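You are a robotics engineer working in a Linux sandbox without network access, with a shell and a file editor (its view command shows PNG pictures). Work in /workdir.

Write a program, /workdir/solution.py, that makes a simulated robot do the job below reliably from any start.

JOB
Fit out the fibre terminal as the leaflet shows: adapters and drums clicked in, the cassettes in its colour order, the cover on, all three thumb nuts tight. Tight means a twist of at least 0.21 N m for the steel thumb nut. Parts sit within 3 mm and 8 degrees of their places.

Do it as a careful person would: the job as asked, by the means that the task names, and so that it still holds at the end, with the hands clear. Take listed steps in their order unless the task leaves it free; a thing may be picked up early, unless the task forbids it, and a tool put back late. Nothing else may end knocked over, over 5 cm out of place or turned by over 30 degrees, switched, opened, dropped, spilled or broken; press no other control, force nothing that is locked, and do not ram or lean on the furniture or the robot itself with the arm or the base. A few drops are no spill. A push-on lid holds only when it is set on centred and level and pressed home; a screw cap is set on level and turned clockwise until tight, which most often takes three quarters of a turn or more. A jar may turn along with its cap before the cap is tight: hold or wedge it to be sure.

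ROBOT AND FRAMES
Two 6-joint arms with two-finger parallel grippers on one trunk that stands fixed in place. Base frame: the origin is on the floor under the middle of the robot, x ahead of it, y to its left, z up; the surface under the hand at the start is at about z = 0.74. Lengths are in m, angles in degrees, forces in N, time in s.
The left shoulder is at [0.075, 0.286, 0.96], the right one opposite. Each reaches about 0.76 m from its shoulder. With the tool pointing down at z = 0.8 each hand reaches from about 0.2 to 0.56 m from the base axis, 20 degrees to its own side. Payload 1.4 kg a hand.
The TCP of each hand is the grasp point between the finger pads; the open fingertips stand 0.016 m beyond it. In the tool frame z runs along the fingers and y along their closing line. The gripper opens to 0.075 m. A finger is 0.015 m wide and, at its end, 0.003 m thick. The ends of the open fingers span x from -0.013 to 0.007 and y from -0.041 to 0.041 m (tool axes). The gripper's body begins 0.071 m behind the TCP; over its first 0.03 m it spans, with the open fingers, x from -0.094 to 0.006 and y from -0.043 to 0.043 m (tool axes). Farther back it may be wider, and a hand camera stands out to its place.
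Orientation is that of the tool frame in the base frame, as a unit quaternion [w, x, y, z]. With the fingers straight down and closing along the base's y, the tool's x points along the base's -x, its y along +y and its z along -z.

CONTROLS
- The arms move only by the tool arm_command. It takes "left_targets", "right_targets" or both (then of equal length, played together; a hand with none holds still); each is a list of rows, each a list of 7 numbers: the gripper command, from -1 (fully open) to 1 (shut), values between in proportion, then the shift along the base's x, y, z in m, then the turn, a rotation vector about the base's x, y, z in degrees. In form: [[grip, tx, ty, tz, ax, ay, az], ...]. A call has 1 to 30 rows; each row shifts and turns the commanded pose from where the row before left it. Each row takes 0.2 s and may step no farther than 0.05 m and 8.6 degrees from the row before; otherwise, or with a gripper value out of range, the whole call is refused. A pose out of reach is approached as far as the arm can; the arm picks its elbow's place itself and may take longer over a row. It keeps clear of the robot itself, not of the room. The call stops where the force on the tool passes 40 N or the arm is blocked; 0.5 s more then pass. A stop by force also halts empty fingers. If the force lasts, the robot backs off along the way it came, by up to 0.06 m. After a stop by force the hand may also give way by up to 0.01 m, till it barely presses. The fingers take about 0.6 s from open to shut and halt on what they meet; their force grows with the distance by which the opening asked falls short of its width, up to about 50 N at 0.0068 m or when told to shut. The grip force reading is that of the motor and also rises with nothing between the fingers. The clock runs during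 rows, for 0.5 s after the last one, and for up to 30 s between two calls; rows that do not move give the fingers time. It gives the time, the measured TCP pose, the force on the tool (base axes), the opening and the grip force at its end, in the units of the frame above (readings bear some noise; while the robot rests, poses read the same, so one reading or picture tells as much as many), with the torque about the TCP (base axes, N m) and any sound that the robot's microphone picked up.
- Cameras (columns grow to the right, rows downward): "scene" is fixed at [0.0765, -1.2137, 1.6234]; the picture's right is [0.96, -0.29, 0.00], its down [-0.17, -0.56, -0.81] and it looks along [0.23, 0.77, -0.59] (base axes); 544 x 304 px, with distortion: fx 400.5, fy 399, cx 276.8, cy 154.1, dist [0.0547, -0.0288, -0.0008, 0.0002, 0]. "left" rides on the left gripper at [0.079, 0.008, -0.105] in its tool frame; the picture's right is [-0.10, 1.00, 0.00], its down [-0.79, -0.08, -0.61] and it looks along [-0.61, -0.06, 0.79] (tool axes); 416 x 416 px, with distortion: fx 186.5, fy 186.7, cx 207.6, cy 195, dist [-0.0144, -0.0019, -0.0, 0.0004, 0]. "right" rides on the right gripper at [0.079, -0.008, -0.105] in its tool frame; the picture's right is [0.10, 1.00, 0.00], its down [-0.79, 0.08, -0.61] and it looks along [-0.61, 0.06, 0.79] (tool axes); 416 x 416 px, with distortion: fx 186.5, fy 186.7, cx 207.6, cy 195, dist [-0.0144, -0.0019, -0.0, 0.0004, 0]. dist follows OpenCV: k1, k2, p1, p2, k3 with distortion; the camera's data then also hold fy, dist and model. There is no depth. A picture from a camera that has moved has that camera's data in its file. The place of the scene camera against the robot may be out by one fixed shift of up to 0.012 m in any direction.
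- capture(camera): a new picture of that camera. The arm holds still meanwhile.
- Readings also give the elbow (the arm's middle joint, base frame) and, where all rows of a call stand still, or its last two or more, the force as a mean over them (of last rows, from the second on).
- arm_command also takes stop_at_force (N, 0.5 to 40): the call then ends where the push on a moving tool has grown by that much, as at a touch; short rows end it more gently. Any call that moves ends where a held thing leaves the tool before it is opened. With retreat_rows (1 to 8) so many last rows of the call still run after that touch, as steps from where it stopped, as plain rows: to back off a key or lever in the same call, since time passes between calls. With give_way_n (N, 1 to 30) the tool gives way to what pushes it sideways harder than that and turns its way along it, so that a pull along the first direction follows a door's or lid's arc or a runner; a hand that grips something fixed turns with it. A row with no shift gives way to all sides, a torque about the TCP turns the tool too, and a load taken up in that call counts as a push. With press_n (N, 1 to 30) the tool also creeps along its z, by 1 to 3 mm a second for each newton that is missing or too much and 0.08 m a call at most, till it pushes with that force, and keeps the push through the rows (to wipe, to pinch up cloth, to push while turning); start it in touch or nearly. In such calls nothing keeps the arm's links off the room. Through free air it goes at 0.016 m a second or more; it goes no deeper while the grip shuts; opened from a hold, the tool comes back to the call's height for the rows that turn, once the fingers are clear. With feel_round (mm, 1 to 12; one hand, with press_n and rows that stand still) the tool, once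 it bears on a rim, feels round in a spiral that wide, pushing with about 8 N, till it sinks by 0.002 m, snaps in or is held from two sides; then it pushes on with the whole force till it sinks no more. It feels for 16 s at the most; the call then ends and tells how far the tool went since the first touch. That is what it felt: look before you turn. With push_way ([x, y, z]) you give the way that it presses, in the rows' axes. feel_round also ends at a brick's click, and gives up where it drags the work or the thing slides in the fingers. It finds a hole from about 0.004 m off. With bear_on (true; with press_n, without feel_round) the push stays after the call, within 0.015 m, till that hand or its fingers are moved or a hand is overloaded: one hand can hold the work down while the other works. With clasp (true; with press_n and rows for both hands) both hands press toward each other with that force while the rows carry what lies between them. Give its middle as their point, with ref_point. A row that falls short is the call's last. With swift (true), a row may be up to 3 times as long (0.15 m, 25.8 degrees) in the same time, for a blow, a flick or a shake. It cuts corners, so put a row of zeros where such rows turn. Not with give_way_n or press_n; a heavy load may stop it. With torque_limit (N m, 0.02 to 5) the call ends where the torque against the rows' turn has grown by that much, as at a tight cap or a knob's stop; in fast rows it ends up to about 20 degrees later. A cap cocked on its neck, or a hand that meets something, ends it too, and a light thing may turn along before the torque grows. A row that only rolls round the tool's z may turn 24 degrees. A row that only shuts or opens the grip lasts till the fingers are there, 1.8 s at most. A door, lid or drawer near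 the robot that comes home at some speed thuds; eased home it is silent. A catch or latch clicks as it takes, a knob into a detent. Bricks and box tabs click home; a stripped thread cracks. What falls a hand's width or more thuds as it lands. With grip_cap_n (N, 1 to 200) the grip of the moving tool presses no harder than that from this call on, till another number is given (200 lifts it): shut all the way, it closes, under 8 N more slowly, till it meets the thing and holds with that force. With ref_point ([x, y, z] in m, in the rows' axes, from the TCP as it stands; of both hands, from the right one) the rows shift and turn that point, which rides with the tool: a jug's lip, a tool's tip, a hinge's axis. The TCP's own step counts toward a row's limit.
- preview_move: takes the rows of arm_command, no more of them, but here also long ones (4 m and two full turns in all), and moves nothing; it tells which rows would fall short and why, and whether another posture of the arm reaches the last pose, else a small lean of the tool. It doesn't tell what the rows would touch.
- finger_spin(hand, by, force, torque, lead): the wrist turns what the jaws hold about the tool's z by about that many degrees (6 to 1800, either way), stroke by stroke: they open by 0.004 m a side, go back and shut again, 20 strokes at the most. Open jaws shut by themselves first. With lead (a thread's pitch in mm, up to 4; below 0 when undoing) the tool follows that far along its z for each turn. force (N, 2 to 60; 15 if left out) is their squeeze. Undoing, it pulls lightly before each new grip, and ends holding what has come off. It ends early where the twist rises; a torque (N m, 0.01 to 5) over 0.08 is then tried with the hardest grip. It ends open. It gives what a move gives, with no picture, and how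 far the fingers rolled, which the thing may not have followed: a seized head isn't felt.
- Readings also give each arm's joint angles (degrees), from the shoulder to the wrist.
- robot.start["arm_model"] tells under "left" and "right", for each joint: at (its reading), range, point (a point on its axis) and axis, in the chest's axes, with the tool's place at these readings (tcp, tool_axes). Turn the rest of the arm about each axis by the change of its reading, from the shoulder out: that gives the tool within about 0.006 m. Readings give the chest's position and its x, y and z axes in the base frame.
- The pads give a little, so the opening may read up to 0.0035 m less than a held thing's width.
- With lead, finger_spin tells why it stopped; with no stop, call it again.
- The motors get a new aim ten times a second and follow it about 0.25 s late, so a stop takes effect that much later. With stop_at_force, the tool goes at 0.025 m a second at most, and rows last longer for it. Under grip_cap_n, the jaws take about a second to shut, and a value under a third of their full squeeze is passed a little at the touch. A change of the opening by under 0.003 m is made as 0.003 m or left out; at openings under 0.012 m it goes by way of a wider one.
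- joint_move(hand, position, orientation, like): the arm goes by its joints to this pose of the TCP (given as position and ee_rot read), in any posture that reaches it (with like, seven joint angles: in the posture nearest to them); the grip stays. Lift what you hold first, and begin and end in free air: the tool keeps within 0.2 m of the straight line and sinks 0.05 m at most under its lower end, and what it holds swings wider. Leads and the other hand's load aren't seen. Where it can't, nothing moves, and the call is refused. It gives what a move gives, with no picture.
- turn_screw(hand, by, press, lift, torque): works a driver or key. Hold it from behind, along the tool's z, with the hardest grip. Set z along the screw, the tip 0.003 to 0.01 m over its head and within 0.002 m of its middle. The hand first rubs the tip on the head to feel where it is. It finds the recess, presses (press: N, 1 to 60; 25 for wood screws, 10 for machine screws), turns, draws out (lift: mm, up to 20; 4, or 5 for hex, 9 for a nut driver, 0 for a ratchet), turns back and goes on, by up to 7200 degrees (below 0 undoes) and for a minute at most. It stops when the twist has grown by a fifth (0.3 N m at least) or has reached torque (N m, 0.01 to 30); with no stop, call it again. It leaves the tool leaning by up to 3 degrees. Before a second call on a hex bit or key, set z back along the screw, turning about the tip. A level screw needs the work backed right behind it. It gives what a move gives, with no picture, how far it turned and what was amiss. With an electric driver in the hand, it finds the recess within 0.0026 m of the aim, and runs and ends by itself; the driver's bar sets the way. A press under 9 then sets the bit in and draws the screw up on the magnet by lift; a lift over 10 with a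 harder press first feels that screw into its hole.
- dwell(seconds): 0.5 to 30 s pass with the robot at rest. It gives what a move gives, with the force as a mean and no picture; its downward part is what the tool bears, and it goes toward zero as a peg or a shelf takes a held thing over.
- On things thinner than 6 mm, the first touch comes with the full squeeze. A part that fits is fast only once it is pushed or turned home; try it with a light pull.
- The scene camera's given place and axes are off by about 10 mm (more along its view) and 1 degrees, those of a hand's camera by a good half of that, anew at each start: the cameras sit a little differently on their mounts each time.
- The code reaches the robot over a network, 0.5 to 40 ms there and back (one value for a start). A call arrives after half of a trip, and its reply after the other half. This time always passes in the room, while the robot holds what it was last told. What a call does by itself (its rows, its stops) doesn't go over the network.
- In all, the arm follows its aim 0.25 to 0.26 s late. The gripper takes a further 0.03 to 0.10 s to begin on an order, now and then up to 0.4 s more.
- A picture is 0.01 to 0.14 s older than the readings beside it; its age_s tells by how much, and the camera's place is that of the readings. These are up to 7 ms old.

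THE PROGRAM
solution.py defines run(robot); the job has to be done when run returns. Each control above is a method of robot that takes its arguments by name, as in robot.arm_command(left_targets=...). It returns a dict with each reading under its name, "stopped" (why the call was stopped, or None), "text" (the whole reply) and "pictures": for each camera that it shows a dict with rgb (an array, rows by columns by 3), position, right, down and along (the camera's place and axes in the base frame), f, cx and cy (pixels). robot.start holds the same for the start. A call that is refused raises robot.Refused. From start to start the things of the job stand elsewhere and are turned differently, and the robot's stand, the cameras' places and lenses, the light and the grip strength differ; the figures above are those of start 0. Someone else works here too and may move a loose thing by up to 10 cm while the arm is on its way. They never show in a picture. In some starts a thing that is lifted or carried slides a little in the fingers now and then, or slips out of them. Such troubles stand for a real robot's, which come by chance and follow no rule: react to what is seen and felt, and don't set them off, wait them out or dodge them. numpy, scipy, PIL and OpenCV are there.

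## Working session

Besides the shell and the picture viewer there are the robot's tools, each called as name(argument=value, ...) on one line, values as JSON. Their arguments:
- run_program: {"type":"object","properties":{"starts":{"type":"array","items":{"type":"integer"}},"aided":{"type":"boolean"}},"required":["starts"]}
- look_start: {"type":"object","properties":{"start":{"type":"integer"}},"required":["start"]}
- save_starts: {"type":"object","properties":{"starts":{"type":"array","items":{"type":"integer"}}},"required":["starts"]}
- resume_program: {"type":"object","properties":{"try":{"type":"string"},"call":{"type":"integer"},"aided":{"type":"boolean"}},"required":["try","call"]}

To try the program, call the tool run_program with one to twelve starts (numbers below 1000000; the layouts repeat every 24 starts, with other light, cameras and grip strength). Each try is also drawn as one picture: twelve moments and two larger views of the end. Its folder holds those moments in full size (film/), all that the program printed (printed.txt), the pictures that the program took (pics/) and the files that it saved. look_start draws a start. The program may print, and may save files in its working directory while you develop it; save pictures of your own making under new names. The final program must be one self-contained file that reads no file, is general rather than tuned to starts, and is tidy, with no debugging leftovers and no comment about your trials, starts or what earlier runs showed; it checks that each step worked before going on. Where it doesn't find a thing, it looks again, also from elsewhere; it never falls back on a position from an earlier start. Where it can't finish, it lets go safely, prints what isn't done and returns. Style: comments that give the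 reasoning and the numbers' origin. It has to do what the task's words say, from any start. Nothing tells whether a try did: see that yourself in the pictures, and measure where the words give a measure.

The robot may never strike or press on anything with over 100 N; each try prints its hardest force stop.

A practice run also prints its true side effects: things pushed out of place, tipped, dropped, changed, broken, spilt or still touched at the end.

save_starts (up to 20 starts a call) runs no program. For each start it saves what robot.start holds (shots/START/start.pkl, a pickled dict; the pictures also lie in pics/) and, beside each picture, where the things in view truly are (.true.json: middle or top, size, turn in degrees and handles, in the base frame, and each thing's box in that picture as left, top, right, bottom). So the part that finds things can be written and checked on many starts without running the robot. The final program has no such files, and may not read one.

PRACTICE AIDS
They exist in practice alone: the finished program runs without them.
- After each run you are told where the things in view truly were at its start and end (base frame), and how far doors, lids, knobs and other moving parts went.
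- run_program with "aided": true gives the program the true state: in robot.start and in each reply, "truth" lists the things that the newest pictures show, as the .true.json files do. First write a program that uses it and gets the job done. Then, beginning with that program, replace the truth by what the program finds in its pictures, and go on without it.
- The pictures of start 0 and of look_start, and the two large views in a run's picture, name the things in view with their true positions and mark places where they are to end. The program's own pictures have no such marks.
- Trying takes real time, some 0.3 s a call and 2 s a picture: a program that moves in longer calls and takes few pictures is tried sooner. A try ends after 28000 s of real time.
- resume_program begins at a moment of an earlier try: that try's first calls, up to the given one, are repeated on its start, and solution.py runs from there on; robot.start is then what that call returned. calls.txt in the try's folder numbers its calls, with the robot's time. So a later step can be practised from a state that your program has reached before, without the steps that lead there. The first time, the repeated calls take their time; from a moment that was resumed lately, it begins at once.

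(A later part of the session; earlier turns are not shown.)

```bash
cd /workdir; cat src/h_plan.py
```

```text
# ---------------------------------------------------------------- planning
#
# Ways to do a thing are compared by cost. One unit is about what ten degrees of
# tilt, 10 mm less leeway or 1.5 mm less room add to the risk.

STAGING, CLEARING = 5.0, 6.0  # costs of putting a part down on the way, and of moving another aside
SPARE = 7  # leeway that fitting needs: the two arms see a place up to so many mm apart


def effort(arm, hold, tools, spare=0.0):
    """Cost of these tool poses for the arm alone; infinite with less than spare leeway."""
    leeway = arm.access(tools) - spare
    cost = abs(hold.tilt - 8) / 10 + 1.5 * hold.rough + np.maximum(20 - leeway, 0) / 10
    return np.where(leeway > 0, cost, np.inf)


def crowding(room):
    return np.where(room > 0, 0.7 * np.maximum(4 - room, 0), np.inf)


def over_stroke(costs):
    """A nut needs strokes of 60 degrees about a heading, and is sooner done with 120."""
    def worst(steps):
        return np.max([np.roll(costs, i, -1) for i in range(-steps, steps + 1)], 0)

    return np.minimum(worst(2) + 1.5, worst(4))


def pinches(thing, mount):
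    """Holds on a fallen part, each with a cost. All have the jaws nearly square to two of its faces.

    The part is let go at another tilt, which turns it towards upright; from there it has
    to right itself, or be taken again. The less it leans and the less it falls, the better;
    well beyond a right angle it only falls back on its head.
    """
    kind, R = thing.kind, thing.lie[:3, :3]
    body = (kind.skin[0] - kind.middle) @ R.T
    centre = apply(thing.lie, kind.middle)[2]
    floor = thing.ground - thing.pose[2, 3]
    tilts = np.arange(-63, 50, 7)
    turns = pointing(0, tilts * DEG)
    tips = (FINGERTIPS @ turns.transpose(0, 2, 1))[..., 2].min(1)
    hand = hand_points(WIDEST, mount)
    hand = hand[hand[:, 2] < 0]
    margin = 4 + 0.04 * np.linalg.norm(hand - TIP[:3, 3], axis=1)
    least = tips - ((hand @ turns.transpose(0, 2, 1))[..., 2] - margin).min(1)
    for heading in range(0, 360, 10):
        across = rot(2, heading * DEG)[:, 1]
        faces = abs(across @ R)
        skew = np.arccos(min(max(np.hypot(*faces[:2]), faces[2]) if kind.round else faces.max(), 1)) / DEG
        width = np.ptp(body @ across) + 1
        if skew > 22 or width > 64:
            continue
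        for tilt, depth in itertools.product((-24, -12, 0, 12, 24, 36, 46), (7, 1)):
            hold = Hold(width, max(centre - depth, floor + 0.5), tilt, [heading])
            hold.slack = np.clip(width - 6, 4, 11)
            part = inverse(hold.poses[0]) @ thing.lie
            lean = np.arccos(np.clip(turns[:, 2] @ part[:3, 2], -1, 1)) / DEG
            hang = np.maximum(tips - (apply(part, kind.skin[0]) @ turns[:, 2].T).min(0), 0)
            costs = lean / 12 + 5 * (lean > 106) + np.maximum(least - hang, 0) / 12 + abs(tilts - 8) / 40
            i = costs.argmin()
            hold.release = Hold(width, max(least[i], hang[i]) + 2, tilts[i], kind.holds[0].headings / DEG)
            yield hold, costs[i] + skew / 8 + (depth < 5)


class Job(Handling):
    """Decides, again after every action, what brings the leaflet's next step nearer."""

    def __init__(self, robot):
        super().__init__(robot)
        self.steps = leaflet_steps()
        self.fitters = {}  # kinds that only these arms can get hold of
        self.errand = None  # a part that the housing has made way for, and the housing as it stood
        self.refusal = robot.Refused
        self.leniency = defaultdict(int)  # degrees of tilt beyond a kind's steepest, where nothing else helps
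        self.misfits = defaultdict(int)  # failed fittings by seat, arm and hold, where the housing now stands
        self.searches = 0
        self.unrest, self.chance = 0, np.random.default_rng(0)

    def varied(self, costs):
        """After setbacks the costs get a random share, so that the same attempt is not repeated."""
        return costs + 0.8 * min(self.unrest, 4) * self.chance.random(np.shape(costs))

    def open_steps(self):
        steps = [[seat for seat in step if not seat.fast] for step in self.steps]
        return [step for step in steps if step]

    # ---- grips

    def rated(self, arm, tools, opening, costs, own=None, ignored=()):
        """These costs with those of the hand's surroundings, and the loose things in its way."""
        costs, good, blockers = costs.copy(), np.flatnonzero(np.isfinite(costs)), defaultdict(list)
        movable = [thing for thing in self.loose if thing is not own and thing not in ignored]
        room = self.clearance(arm, tools[good], opening, self.obstacles(*movable, *ignored), own)
        good, room = good[room > 0], room[room > 0]
        costs[np.setdiff1d(np.arange(len(costs)), good)] = np.inf
        for thing in movable:
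            if len(good) and apart(tools[good], thing.pose).min() < thing.kind.radius + 150:
                free = self.clearance(arm, tools[good], opening, [thing], own)
                room = np.where(free > 0, np.minimum(room, free), room)
                for i in good[free <= 0]:
                    blockers[i].append(thing)
                    costs[i] += CLEARING
        costs[good] += crowding(room)
        return costs, blockers

    def grips(self, holds, pose, gape, own=None, spare=0.0, strokes=False, ignored=()):
        """The best grip for each arm and hold on a part at this pose, the cheapest first."""
        found = []
        for arm, hold in itertools.product(self.arms, holds):
            tools = pose @ hold.poses
            costs = effort(arm, hold, tools, spare)
            costs, blockers = self.rated(arm, tools, min(hold.width + gape, WIDEST), costs, own, ignored)
            costs = over_stroke(costs) if strokes else costs
            costs = self.varied(costs + abs(backward(arm.shoulder, tools)[0][:, 5]) / (120 * DEG))
            i = costs.argmin()
            if np.isfinite(costs[i]):
                found.append(Grip(costs[i], arm, hold, hold.headings[i], blockers[i]))
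        return sorted(found, key=lambda grip: grip.cost)

    def picks(self, thing):
        if not thing.fallen:
            return self.grips(thing.kind.holds, thing.pose, GAPE, thing)
        costs = dict(pinches(thing, self.arms[0].mount))
        picks = [grip._replace(cost=grip.cost / 2 + costs[grip.hold])
                 for grip in self.grips(costs, thing.pose, GAPE, thing)]
        return sorted(picks, key=lambda grip: grip.cost)[:4]

    def fitting_holds(self, kind):
        return [hold for hold in kind.holds if not hold.rough and hold.tilt <= kind.steepest + self.leniency[kind]]

    def fits(self, seat):
        fits = self.grips(self.fitting_holds(seat.kind), self.place_of(seat, 0), RELEASE,
                          spare=SPARE, strokes=seat.kind is NUT, ignored=[seat.thing])
        tried = [(fit, self.misfits[seat, fit.arm, fit.hold]) for fit in fits]
        return sorted((fit._replace(cost=fit.cost + 2.5 * n) for fit, n in tried if n < 3), key=lambda fit: fit.cost)

    # ---- moving parts about

    def free_spots(self, thing, keep_clear=()):
        """Poses on the table with room for a part, and a cost for being tight or far."""
        kind = thing.kind
        yaws = [0] if kind.round else np.arange(0, 180, 22.5) * DEG
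        spots = flat(*mesh(np.arange(self.table[0][0] + 30, 640, 25), span(620, 25), yaws))
        spots = spots[self.on_table(kind, spots) > (-20 if kind is COVER else 15)]
        for old in thing.former + [thing.pose] * (not thing.held):
            turn = abs(wrapped(yaw_of(spots) - yaw_of(old), np.pi)) * (not kind.round)
            spots = spots[(apart(spots, old) > 30) | (turn > 15 * DEG)]
        room = np.full(len(spots), 80.0)
        for other in self.obstacles(thing) + list(keep_clear):
            room = np.minimum(room, other.gap(kind, spots))
            spots, room = spots[room > 14], room[room > 14]
        return spots, self.varied(np.maximum(45 - room, 0) / 12 + apart(spots, thing.pose) / 400)

    def best_spot(self, thing, picks, fits, keep_clear=()):
        """The cheapest (cost, pick, pose) to put a part down so that one of the fits can follow, or
        at least so that their arm can fetch it. Without fits, either arm should be able to."""
        spots, base = self.free_spots(thing, keep_clear)
        own = [fit.arm for fit in fits] or self.arms
        nexts = [(fit.arm, fit.hold, fit.cost) for fit in fits]
        nexts += [(arm, hold, 2 * STAGING * bool(fits)) for arm in set(own) for hold in thing.kind.holds[1:len(TILTS)]]
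        efforts, checked = {}, {}

        def hoped(arm, hold):
            if (arm, hold) not in efforts:
                efforts[arm, hold] = effort(arm, hold, spots[:, None] @ hold.poses, spare=8)
            return efforts[arm, hold].min(1)

        def actual(arm, hold, i):
            if (arm, hold, i) not in checked:
                tools, opening = spots[i] @ hold.poses, hold.width + GAPE + 4
                costs, blockers = self.rated(arm, tools, opening, efforts[arm, hold][i], thing, [thing])
                costs[list(blockers)] = np.inf
                checked[arm, hold, i] = costs.min(), hold.headings[costs.argmin()]
            return checked[arm, hold, i]

        # Reach alone gives a least cost for all at once; the room for the hand is checked from the best on.
        firsts = np.array([pick.cost + base + hoped(pick.arm, pick.hold.release) for pick in picks])
        seconds = np.array([extra + hoped(arm, hold) for arm, hold, extra in nexts])
        best = (np.inf, None, None)
        for _ in range(600 if len(spots) else 0):
            totals = firsts.min(0) + seconds.min(0)
            i = totals.argmin()
            if totals[i] >= best[0] - 0.3:
                break
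            a, b = firsts[:, i].argmin(), seconds[:, i].argmin()
            cost, heading = actual(picks[a].arm, picks[a].hold.release, i)
            firsts[a, i] = picks[a].cost + base[i] + cost
            seconds[b, i] = nexts[b][2] + actual(*nexts[b][:2], i)[0]
            if firsts[a, i] + seconds[b, i] < best[0]:
                best = (firsts[a, i] + seconds[b, i], picks[a], spots[i] @ flat(0, 0, heading))
        return best

    def best_rake(self, thing):
        """The cheapest (cost, arm, tool, shift, blockers) to draw a part towards an arm."""
        kind, options = thing.kind, []
        # A tall part rolls over rather than slides, so it is only raked when it is far off.
        far = min(apart(thing.pose, frame(arm.shoulder)) for arm in self.arms) > 560
        for arm in self.arms if far or not kind.tall else ():
            home = (arm.shoulder - thing.pose[:3, 3]) * [1, 1, 0]
            heading, distance = np.arctan2(-home[1], -home[0]), np.linalg.norm(home)
            points = apply(thing.pose, kind.handles)
            point = points[np.argmax(points @ home)]
            # A small part tips least if the fingers come over its far edge, and draw it straight.
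            yaw, tilt, roll, over = mesh(heading + span(20, 20) * DEG, np.arange(10, 67, 8) * DEG,
                                         span(84, 28) * DEG, (0, 0.5, 1) if kind.small else [0])
            tools = frame(R=pointing(yaw, tilt, roll)) @ inverse(TIP)
            beyond = np.outer(over, -home / distance * kind.half.min())
            tools = moved(tools, point + beyond - np.outer(tip_height(tools), UP))
            awkward = tilt / DEG / 15 + 3 * kind.small * (1 - over)
            for turn, length in itertools.product(span(20 if kind.small else 60, 20) * DEG, (45, 90, 135)):
                shift = rot(2, turn) @ home * length / distance
                gain = min(distance - np.linalg.norm(home - shift), distance - 480)
                swept = self.trail(thing, point, shift)
                hit = [t for t in self.obstacles(thing) if t.hinders(kind, swept, 8)]
                edge = self.on_table(kind, swept)
                if gain < 15 or not set(hit) <= set(self.loose) or edge.min() < min(10, edge[0] - 4):
                    continue
                leeway = np.minimum(arm.leeway(tools), arm.leeway(moved(tools, shift)))
                costs = np.where(leeway > 0, awkward + np.maximum(15 - leeway, 0) / 8, np.inf)
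                costs[np.argsort(costs)[24:]] = np.inf
                blockers = defaultdict(list)
                for share in (0, 0.5, 1):
                    costs, more = self.rated(arm, raised(moved(tools, share * shift), 4), SHUT, costs, ignored=[thing])
                    for i, things in more.items():
                        blockers[i] += things
                i = costs.argmin()
                cost = costs[i] + CLEARING * len(hit) + max(40 - edge[-1], 0) / 10 - gain / 25
                options.append((self.varied(cost), arm, tools[i], shift, hit + blockers[i]))
        return min(options, key=lambda option: option[0], default=(np.inf,) * 5)

    @staticmethod
    def trail(thing, point, shift):
        """Poses of a part that is drawn by a point: it trails behind like a cart."""
        poses, count = [thing.pose], int(np.linalg.norm(shift) / 9)
        for _ in range(count):
            lever = (point - poses[-1][:3, 3]) * [1, 1, 0]
            turn = np.cross(lever, shift / count)[2] / (lever @ lever + 0.6 * thing.kind.radius ** 2)
            poses.append(frame(point + shift / count) @ flat(0, 0, turn) @ frame(-point) @ poses[-1])
            point = point + shift / count
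        return np.array(poses)

    def transfer(self, thing, fits=(), keep_clear=(), waiting=()):
        """One action towards having the part at a better place. Those waiting for that
        are not moved for it in turn."""
        waiting = [thing, *waiting]
        if len(waiting) > 6:
            raise Trouble(f"too much is in the way of the {waiting[-1].kind.name}")
        picks = [pick for pick in self.picks(thing) if not set(waiting) & set(pick.blockers)]
        cost, pick, spot = self.best_spot(thing, picks, fits, keep_clear) if picks else (np.inf, None, None)
        if pick and not pick.blockers:
            DEV('PLAN stage', thing.kind.name, pick.arm.name, pick.hold.tilt, DEV.xyw(thing.pose), '->', DEV.xyw(spot), cost)  #dbg
            thing.former.append(thing.pose)
            self.errand = self.errand if self.errand and self.errand[0].kind is not thing.kind else None
            self.take(thing, pick)
            return self.put(pick.arm, spot)
        if picks and not pick and fits and not {pick.arm for pick in picks} & {fit.arm for fit in fits}:
            # There is no room to pass it over, so the housing comes to an arm that can take it.
            self.fitters[thing.kind] = {pick.arm for pick in picks}
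            return self.relocate()
        if thing.base:  # the housing is brought to where a capsule could be fitted at that place
            thing.former.append(thing.pose)
            if len(thing.former) > 2:
                self.disbelieve(thing, "cannot be got hold of")
            if thing.base is not self.housing:  # it comes along with the cover, and is sought anew
< truncated lines 268-395 >
...nsfer(hit[0], keep_clear=lane, waiting=[self.housing, *waiting])
                if misplaced(self.housing.pose, ahead[0]) > 35:  # the housing itself has had to make way
                    return
            else:
                DEV('PLAN slide', grip.arm.name, grip.hold.tilt, count, len(ahead))  #dbg
                self.slide(grip, ahead[:count])
                if count == len(ahead):
                    return

    def best_slide(self, path, waiting):
        """The grip on the housing that serves best along the path, and for how many of its poses."""
        options = []
        for arm, hold in itertools.product(self.arms, BY_HANDLE if self.covered else HOUSING.holds):
            for heading, pose in zip(hold.headings, hold.poses):
                tools = path @ pose
                inside = [t for t in self.obstacles() if t.seat or self.housing in (t, t.base)]
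                room = self.clearance(arm, tools[:1], hold.width + 20, inside)
                costs = effort(arm, hold, tools, spare=8) + crowding(room)
                count = int(np.isfinite(costs).cumprod().sum())
                if count > 1:
                    costs, blockers = self.rated(arm, tools[:count], hold.width + 20, costs[:count], ignored=inside)
                    count = int(np.isfinite(costs).cumprod().sum())
                    count = min([i for i in blockers if i > 1] + [count])
                if count > 1 and not set(blockers[0] + blockers[1]) & set(waiting):
                    # A pull or push through the middle turns the housing least against the pads.
                    way = (path[count - 1] - path[0])[:2, 3]
                    lever = (tools[0] - path[0])[:2, 3]
                    skew = abs(lever[0] * way[1] - lever[1] * way[0]) / (np.linalg.norm(way) + 40)
                    cost = self.varied(costs[:count].mean() + skew / 50 + 8 * (1 - count / len(path)))
                    options.append((Grip(cost, arm, hold, heading, blockers[0] + blockers[1]), count))
        if not options:
            raise Trouble("the housing cannot be held")
        return min(options, key=lambda option: option[0].cost)

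    # ---- missing parts

    def find_lost(self):
        if self.housing_in_doubt:
            self.seek_housing(self.nearest_arm(self.housing.pose[:3, 3]))
            self.housing_in_doubt = False
        if self.lost:
            thing, self.lost, known = self.lost, None, len(self.things)
            self.look_for(thing.kind, thing.pose[:3, 3] * [1, 1, 0])
            if len(self.things) == known:  # unknown, it might be run into
                self.search(thing.kind)

    def look_for(self, kind, place):
        """Look round a place for a part, standing or else fallen."""
        arm, shots, known = self.nearest_arm(place), [], sum(t.kind is kind for t in self.things)
        for turn in (0, 60, -60):
            shots.append(self.look_at(arm, place, 245, turn))
            self.take_stock(shots[-1:], close=True)
            if sum(t.kind is kind for t in self.things) > known:
                return self.tumbled.discard(kind)
        studs = [seat for seat in self.open_steps()[0] if seat.kind is kind is NUT]
        if kind is COVER or any(self.holds_nut(seat, shots) for seat in studs):
            return
        pose = self.hunt(kind, place, shots)
        if pose is not None:
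            self.enter(kind, pose)

    def holds_nut(self, seat, shots):
        """Whether a missing nut has stayed on this stud, where its colour does not give it away.
        Up to 0.6 of its edges are found on a bare stud, too."""
        if seat.thing:
            return False
        self.things.append(Thing(NUT, seat.pose))
        self.assign(seat, self.things[-1])
        if np.mean(sorted((self.seen_seated(shot, seat, 15) or [0])[0] for shot in shots)[1:]) < 0.63:
            self.forget(seat.thing)
        else:
            self.tumbled.discard(NUT)
        return bool(seat.thing)

    def enter(self, kind, pose):
        """Take note of a part that has been found after a fall. It may have fallen onto its seat."""
        thing, middle = Thing(kind, levelled(pose), proven=True), apply(pose, kind.middle)
        self.things.append(thing)
        self.tumbled.discard(kind)
        upright = pose[2, 2] > np.cos(15 * DEG)
        for seat in self.open_steps()[0]:
            x, y, z = apply(inverse(self.place_of(seat, 0)), middle) - kind.middle
            square = kind.round or abs(wrapped(yaw_of(pose) - yaw_of(self.housing.pose), np.pi)) < 8 * DEG
            there = np.hypot(x, y) < 3.5 and z < seat.depth + 4
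            if seat.kind is kind and not seat.thing and upright and square and there:
                return self.assign(seat, thing)
        thing.base = next((base for base in self.bases if base.kind.beyond(base.pose, middle) < 0), None)
        if thing.base or not upright:
            thing.pose = flat(*middle[:2], yaw_of(pose), apply(pose, kind.skin[0])[:, 2].max() - kind.height)
            thing.lie = inverse(thing.pose) @ pose

    def search(self, kind):
        """Look over the whole table for a part, and closer where something odd shows.
        After each third search in vain the housing is moved, as it may hide a small part."""
        shots, known = self.survey(), len(self.things)
        self.take_stock(shots)
        if len(self.things) == known and kind is not COVER:
            clues = self.clues(shots, kind)
            for clue in clues:  # the grey floor looks like steel, and the table's edges are known to 15 mm
                clue.keep_to(np.add(self.table[0], 15), np.add(self.table[1], -15))
            for point in self.suspects(clues, np.r_[np.mean(self.table, 0), 0], 640, 4):
                if len(self.things) == known:
                    self.look_for(kind, point * [1, 1, 0])
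        if len(self.things) == known:
            self.searches += 1
            if self.searches % 3 == 0 and kind.small:
                self.mirages = []
                rear = apply(self.housing.pose, HOUSING.corners)[:, 0].max()
                self.relocate(away_from=[Thing(NUT, flat(rear, self.housing.pose[1, 3]))])
            raise Trouble(f"the {kind.name} is not to be seen")

    # ---- the job

    def advance(self, seats):
        """One action for these seats, which may be fitted in any order."""
        self.find_lost()
        for thing in self.things:
            if thing.fallen:
                return self.transfer(thing)
        for seat in seats:
            if seat.thing:
                return self.secure(seat)
        if self.errand:
            wanted, place = self.errand
            near = [t for t in self.loose if t.kind is wanted.kind and apart(t.pose, wanted.pose) < 200]
            if near:
                return self.transfer(min(near, key=lambda t: apart(t.pose, wanted.pose)), keep_clear=[place])
            self.errand = None
        if seats[0].kind is COVER:  # once it is on, the housing is twice as high and hard to move
            if NUT in self.missing:
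                return self.search(NUT)
            margin = [Thing(HOUSING, moved(self.housing.pose, 35 * way)) for way in circle(4)]
            for thing in (thing for thing in self.loose if thing.kind is NUT):
                if self.housing.gap(NUT, thing.pose[None])[0] < 35 or not self.picks(thing):
                    return self.transfer(thing, keep_clear=margin)
        options, stray = [], []
        picks = {thing: self.picks(thing) for thing in self.loose if any(seat.kind is thing.kind for seat in seats)}
        if not picks:
            return self.search(seats[0].kind)
        for order, seat in enumerate(seats):
            fits = self.fits(seat)
            if seat.kind is COVER and not all(self.fits(nut) for nut in self.steps[-1]):
                continue
            for thing in picks:
                if thing.kind is seat.kind and fits:
                    stray.append((not picks[thing], fits[0].cost, thing, fits))
                    options += [(pick.cost + fit.cost + 0.3 * order, thing, pick, seat, fit, fits)
                                for pick, fit in itertools.product(picks[thing], fits)
                                if pick.arm is fit.arm and pick.hold is fit.hold]
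        if not stray:  # what is out of reach is drawn in first, or the housing might come to stand before it
            far = [thing for thing in picks if not picks[thing] and thing.kind is not COVER]
            return self.transfer(far[0]) if far else self.relocate()
        if not options:
            return self.transfer(*min(stray, key=lambda option: option[:2])[2:])
        cost, thing, pick, seat, fit, fits = min(options, key=lambda option: option[0])
        if cost > 7 and self.best_spot(thing, picks[thing], fits)[0] + STAGING < cost:
            return self.transfer(thing, fits)
        blockers = pick.blockers + fit.blockers
        if set(blockers) - {thing}:
            return self.transfer((set(blockers) - {thing}).pop(), keep_clear=[self.housing, thing], waiting=[thing])
        DEV('PLAN fit', seat.name, pick.arm.name, pick.hold.tilt, pick.cost, fit.cost)  #dbg
        self.take(thing, pick)
        self.misfits[seat, fit.arm, fit.hold] += 1
        (self.start_thread if seat.kind is NUT else self.fit)(seat, fit)
        self.misfits.clear()

    def secure(self, seat):
        """Press home a part that is on its seat but has not clicked or is not right down."""
        if seat.kind is NUT:
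            fits = [fit for fit in self.fits(seat) if not fit.blockers]
            if not fits:
                return self.relocate()
            self.misfits[seat, fits[0].arm, fits[0].hold] += 1
            self.screw(seat, fits[0])
            return self.misfits.clear()
        options = []
        for arm in self.arms:
            yaw, tilt = mesh(np.arange(0, 360, 15) * DEG, np.array([0, 8, 16, 24]) * DEG)
            tools = frame(R=pointing(yaw, tilt)) @ inverse(TIP)
            tools = seat.pose @ moved(tools, seat.kind.button - np.outer(tip_height(tools), UP))
            world = self.housing.pose @ tools
            leeway = arm.leeway(world)
            costs = np.where(leeway > 0, tilt / DEG / 10 + np.maximum(20 - leeway, 0) / 10, np.inf)
            costs = self.varied(self.rated(arm, raised(world, 3), SHUT, costs, ignored=[seat.thing])[0])
            options.append((costs.min(), arm, tools[costs.argmin()]))
        cost, arm, tool = min(options, key=lambda option: option[0])
        if not np.isfinite(cost):
            return self.relocate()
        seat.tries += 1
        clicked = self.poke(seat, arm, tool)
        # A part that is right down and has borne the hardest push twice cannot click any more.
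        seat.fast = seat.fast and (clicked or seat.tries > 1)

    def recover(self):
        """Put down whatever is held. What is caught stays where it is, or it would lift the housing."""
        for arm in (arm for arm in self.arms if not arm.thing and arm.asked == SHUT):
            arm.jaws(arm.opening + GAPE)  # they may have caught something
        for arm in (arm for arm in self.arms if arm.thing):
            if arm.opening < arm.hold.width - 7:
                self.dropped(arm)
            thing, seat, self.engaged = arm.thing, self.engaged, None
            if arm.load[2, 3] < OVER_POSTS - 10:
                start = arm.goal = arm.tool
                with contextlib.suppress(Stopped):
                    arm.line(raised(start, 17))
                DEV('test lift', arm.tool[2, 3] - start[2, 3])  #dbg
                if arm.tool[2, 3] - start[2, 3] < 7:
                    arm.line(start)
                    self.let_go(arm, seat)
                    return None if seat else self.lose_sight(thing, tumbled=True)
            spot = self.best_spot(thing, [Grip(0, arm, arm.hold, 0, [])], ())[2]
            self.put(arm, self.taken_from if spot is None else spot)

    def get_bearings(self):
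        """Map the table and all that is loose on it, with a second round if something is missing or doubtful."""
        if self.table:
            self.seek_housing(self.nearest_arm(self.housing.pose[:3, 3]))
        else:
            self.calibrate()
        shots = self.survey()
        standing = [thing for thing in self.loose if not thing.fallen]
        self.things = [thing for thing in self.things if thing not in standing]
        self.map_table(shots)
        self.take_stock(shots, least=0.35)
        if self.missing:
            self.take_stock(shots + self.survey())
        # A big part that has not shown this time is still likeliest to be where it was.
        self.things += [thing for thing in standing if not thing.kind.small and thing.kind in self.missing]

    def attempt(self, action):
        """Whether the action went through without a setback. A picture with nothing
        usable in it is one too: it ends in an empty selection or a singular fit."""
        try:
            action()
            return True
        except (Trouble, self.refusal, ValueError, IndexError, cv2.error) as trouble:
            isinstance(trouble, (Trouble, self.refusal)) or DEV.crash()  #dbg
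            print("Setback:", trouble)
            DEV('TROUBLE', trouble)  #dbg
            self.unrest += 1
            return False
        except Exception:  #dbg
            DEV.crash()  #dbg
            self.unrest += 1  #dbg

    def work(self):
        """Go on till all is done, or till 30 actions or 25 minutes have brought no part home.
        One part takes some 2 minutes, and 10 if the housing has to be moved for it."""
        if not any(self.attempt(self.get_bearings) for _ in range(3)):
            return
        idle, done, since = 0, 0, self.time
        while self.open_steps() and idle < 30 and self.time < since + 25 * 60:
            if self.attempt(self.recover):
                # When nothing has worked for long, the map itself may be wrong.
                stale = idle in (12, 22) and self.unrest > 8
                self.attempt(self.get_bearings if stale else lambda: self.advance(self.open_steps()[0]))
            count = sum(seat.fast for step in self.steps for seat in step)
            idle, self.unrest = idle + 1, self.unrest + 0.5 * (idle > 6)
            if count > done:
                idle, done, since, self.unrest, self.housing.former = 0, count, self.time, 0, []

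    def finish(self):
        """Leave nothing in the hands, and both of them clear of the work."""
        any(self.attempt(self.recover) for _ in range(3))
        for arm in self.arms:
            any(self.attempt(lambda: self.park(arm)) for _ in range(2))


def run(robot):
    robot = DEV.watch(robot)  #dbg
    job = Job(robot)
    DEV.job(job)  #dbg
    try:
        job.work()
    finally:
        job.finish()
    left = [seat.name for step in job.open_steps() for seat in step]
    print("Not done: " + ", ".join(left) if left else "The terminal is fitted out.")
    DEV.save()  #dbg
```

```bash
cd /workdir; sed -n 265,400p src/h_plan.py; echo -----; sed -n 312,352p src/g_hands.py
```

```text
            if len(thing.former) > 2:
                self.disbelieve(thing, "cannot be got hold of")
            if thing.base is not self.housing:  # it comes along with the cover, and is sought anew
                self.forget(thing)
                return self.transfer(thing.base)
            x, y, _ = (inverse(self.housing.pose) @ thing.pose)[:3, 3]
            return self.relocate(steps=[[Seat("fallen part", CAPSULE, x, y, RIM, RIM)]])
        cost, arm, tool, shift, blockers = self.best_rake(thing)
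        if np.isfinite(cost) and not blockers and (thing.fallen or thing.pose[2, 3] < 2):
            DEV('PLAN rake', thing.kind.name, arm.name, DEV.xyw(thing.pose), shift, DEV.xyw(tool)[4], cost)  #dbg
            return self.rake(thing, arm, tool, shift)
        blockers = pick.blockers if pick else [t for t in blockers if t not in waiting] if np.isfinite(cost) else []
        if blockers:
            way = [Thing(thing.kind, moved(thing.pose, share * (0 if pick else shift))) for share in (0, 0.5, 1)]
            return self.transfer(blockers[0], (), [*keep_clear, *way], waiting)
        home = (min(SHOULDERS.values(), key=lambda s: abs(s[1] - thing.pose[1, 3])) - thing.pose[:3, 3]) * [1, 1, 0]
        home /= np.linalg.norm(home)
        way = [Thing(thing.kind, moved(thing.pose, home * length)) for length in (0, 60, 120, 180)]
        if min(t.gap(HOUSING, self.housing.pose[None])[0] for t in way) > 70:
            # A big part is no mirage, but a small one that waits for it may be.
            self.disbelieve(max(waiting, key=lambda t: t.kind.small), "is out of reach")
        self.errand = (thing, Thing(HOUSING, self.housing.pose))
        self.relocate(away_from=way, waiting=waiting)

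    # ---- moving the housing

    def seat_costs(self, seat, poses):
        """Cost of fitting a seat with the housing at each pose, with leeway to spare."""
        seats = list(itertools.chain(*self.steps))
        seats = seats[:seats.index(seat)] if seat in seats else []
        around_it = [Thing(HOUSING, np.eye(4))] + [Thing(other.kind, other.pose) for other in seats]
        best = np.full(len(poses), np.inf)
        for arm, hold in itertools.product(self.fitters.get(seat.kind, self.arms), self.fitting_holds(seat.kind)):
            tools = seat.pose @ hold.poses
            crowded = crowding(self.clearance(arm, tools, hold.width + RELEASE, around_it) - 0.3)
            # A part on the other arm's side has to be passed over, which for the cover takes much room.
            if all(t.pose[1, 3] * arm.side < -130 for t in self.loose if t.kind is seat.kind):
                crowded += STAGING * (3 if seat.kind is COVER else 0.7)
            near = np.flatnonzero(apart(poses @ seat.pose, frame(arm.shoulder)) < 540 + 3.5 * hold.tilt)
            for part in np.array_split(near, len(near) // 500 + 1):
                costs = np.full((len(part), len(tools)), np.inf)
                usable = np.isfinite(crowded)
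                costs[:, usable] = effort(arm, hold, poses[part, None] @ tools[usable], 2 * SPARE) + crowded[usable]
                best[part] = np.minimum(best[part], (over_stroke(costs) if seat.kind is NUT else costs).min(1))
        return best

    def housing_paths(self, waiting):
        """Cheapest ways (mm) to slide the housing to the poses of a grid about its own.
        Loose things can be moved out of its way, unless they are waiting for it."""
        x, y, yaw = *self.housing.pose[:2, 3], yaw_of(self.housing.pose)
        xs, ys, yaws = x + span(200, 16), y + span(340, 20), yaw + np.arange(36) * 10 * DEG
        poses = flat(*np.meshgrid(xs, ys, yaws, indexing="ij"))
        toll = np.where(self.on_table(HOUSING, poses) > -15, 1.0, np.inf)
        for thing in self.fixtures + self.loose:
            now = thing.gap(HOUSING, self.housing.pose[None])[0]
            # The footprint repeats after half a turn.
            room = np.stack([thing.gap(HOUSING, row[:, :18].reshape(-1, 4, 4)).reshape(-1, 18) for row in poses])
            room = np.tile(room, 2)
            fixed = thing in self.fixtures
            price = np.inf if fixed or thing in waiting else 25 if thing.kind is COVER else 6
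            risk = np.maximum(30 - room, 0) / 30 + fixed * (np.maximum(20 - room, 0) / 4) ** 2
            toll += np.where(room < min(8 if fixed else 18, now - 1), price, risk)
        index = np.arange(toll.size).reshape(toll.shape)
        padded = np.pad(np.pad(index, ((1, 1), (1, 1), (0, 0)), "edge"), ((0, 0), (0, 0), (1, 1)), "wrap")
        links = []
        for i, j, k in itertools.product(range(3), repeat=3):
            to = padded[i:i + len(xs), j:j + len(ys), k:k + len(yaws)]
            cost = (1 + np.linalg.norm(np.multiply([i - 1, j - 1, k - 1], [16, 20, 26]))) * toll.ravel()[to]
            good = np.isfinite(cost + toll) & (to != index)
            links.append(np.c_[cost[good], index[good], to[good]])
        cost, a, b = np.vstack(links).T
        start = index[len(xs) // 2, len(ys) // 2, 0]
        graph = csr_matrix((cost, (a, b)), (toll.size,) * 2)
        lengths, before = csgraph.dijkstra(graph, indices=start, return_predecessors=True)
        return poses.reshape(-1, 4, 4), lengths, before

    def choose_place(self, poses, lengths, away_from, steps):
        """The pose for the housing that serves the most of the steps to come, soonest."""
        nodes = np.argsort(lengths)[:np.isfinite(lengths).sum()]
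        nodes = np.r_[nodes[:6000], nodes[6000::5]]
        if away_from:
            room = np.min([thing.gap(HOUSING, poses[nodes]) for thing in away_from], 0)
            nodes = nodes[room > np.clip(room[0] + 40, 30, 75)]
        for old in self.housing.former:
            nodes = nodes[misplaced(poses[nodes], old) > 18]
        if len(steps) > 1 and steps[-2][0].kind is COVER:  # with the cover on, the walls cannot be held
            steps = steps[:-2] + [steps[-2] + steps[-1]]
        scores, alive = self.varied(lengths[nodes] / 80), np.arange(len(nodes))
        for n, step in enumerate(steps):
            if not len(alive):
                break
            costs = np.array([self.seat_costs(seat, poses[nodes[alive]]) for seat in step])
            served = np.isfinite(costs).all(0)
            if n == 0 and not away_from:
                in_part = np.isfinite(costs).any(0) & (step[0].kind is not COVER)
                scores[alive] += np.where(served, 0, np.where(in_part, 10, np.inf))
            alive = alive[served]
            scores[alive] += costs[:, served].mean(0) / 4 - 2
        scores[alive] -= 4
        if not np.isfinite(scores).any():
            self.fitters.clear()
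            for kind in {seat.kind for seat in steps[0] if not away_from}:
                self.leniency[kind] += 7
            raise Trouble("there is no better place for the housing")
        DEV('PLAN place', DEV.xyw(self.housing.pose), '->', DEV.xyw(poses[nodes[scores.argmin()]]), lengths[nodes[scores.argmin()]], 'all' * (scores.argmin() in alive), len(nodes))  #dbg
        return nodes[scores.argmin()]

    def relocate(self, away_from=None, steps=None, waiting=()):
        """Slide the housing to a better place, clearing the way and changing grips as needed."""
        for kind in self.missing:
            if not kind.small:  # unknown, it might be pushed off the table
                self.search(kind)
        self.housing.former.append(self.housing.pose)
        self.misfits.clear()
        poses, lengths, before = self.housing_paths(waiting)
        node = self.choose_place(poses, lengths, away_from, steps or self.open_steps())
        path = [node]
        while before[path[0]] >= 0:
            path.insert(0, before[path[0]])
        path = poses[path]
        lane = [Thing(HOUSING, pose) for pose in path[::2]] + [Thing(HOUSING, path[-1])]
        for _ in range(16):
            path = path[misplaced(path, self.housing.pose).argmin():]
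            ahead = np.array([self.housing.pose, *path[min(1, len(path) - 1):]])
            self.find_lost()
            hit = [t for t in self.loose if t not in waiting and t.hinders(HOUSING, ahead, 14)]
            if not hit:
                grip, count = self.best_slide(ahead, waiting)
                hit = grip.blockers
            if hit:
                self.transfer(hit[0], keep_clear=lane, waiting=[self.housing, *waiting])
                if misplaced(self.housing.pose, ahead[0]) > 35:  # the housing itself has had to make way
                    return
            else:
                DEV('PLAN slide', grip.arm.name, grip.hold.tilt, count, len(ahead))  #dbg
                self.slide(grip, ahead[:count])
-----
        arm.touch(self.over(seat, grip))
        if height() > 3.5 and seat.push:
            self.wiggle(arm, self.over(seat, grip, -4), 2.5, 1)
        clicked = self.press(arm, self.over(seat, grip), seat.push)
        self.let_go(arm, seat)
        self.inspect(arm, seat)
        seat.fast = seat.fast and clicked

    def wiggle(self, arm, tool, force, sense):
        """Push down with 3 N while a sideways force goes round twice and the part turns a
        little to and fro. This overcomes friction, and the guides' bevels do the rest."""
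        centre = frame((tool @ arm.grip)[:3, 3])
        aims = []
        for i, way in enumerate(np.tile(circle(6)[::sense], (2, 1))):
            turn = 0 if arm.thing.kind.round else np.sin(i * np.pi / 2) * min(1.5 * DEG, 1.5 / arm.thing.kind.radius)
            aims.append(arm.aim_for(centre @ flat(0, 0, turn) @ inverse(centre) @ tool, force * way - 3 * UP))
        arm.goal = tool
        arm.play(aims + [arm.aim_for(tool, -3 * UP)])

    def press(self, arm, tool, push):
        """Press with the given force or, without one, harder and harder till it clicks."""
        arm.heard, arm.goal = "", tool
        try:
            for force in [push] if push else (15, 21, 26, 30, 34, 37):
                arm.line(tool, force, stride=12)
                DEV('push', force, (arm.tool - tool)[:3, 3], arm.force, arm.heard)  #dbg
                if "snap" in arm.heard:
                    break
            arm.line(tool, 1.5, stride=25)
        except Trouble:
            DEV('press stopped', sys.exc_info()[1], arm.heard)  #dbg
            if arm.thing and arm.opening < arm.hold.width - 7:
                self.dropped(arm)
        return bool(push) or "snap" in arm.heard

    def on_seat(self, shot, seat):
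        """How far off its seat a picture shows a part, and the share of its edges that agree."""
        thing = seat.thing
        others = self.screens(thing) + [(HOUSING.shape, self.housing.pose)]
        heights = np.arange(-1, seat.depth + 2)[:, None]
        pose, share = shot.search(seat.kind.shape, raised(thing.pose, heights), SEATED, others)
```

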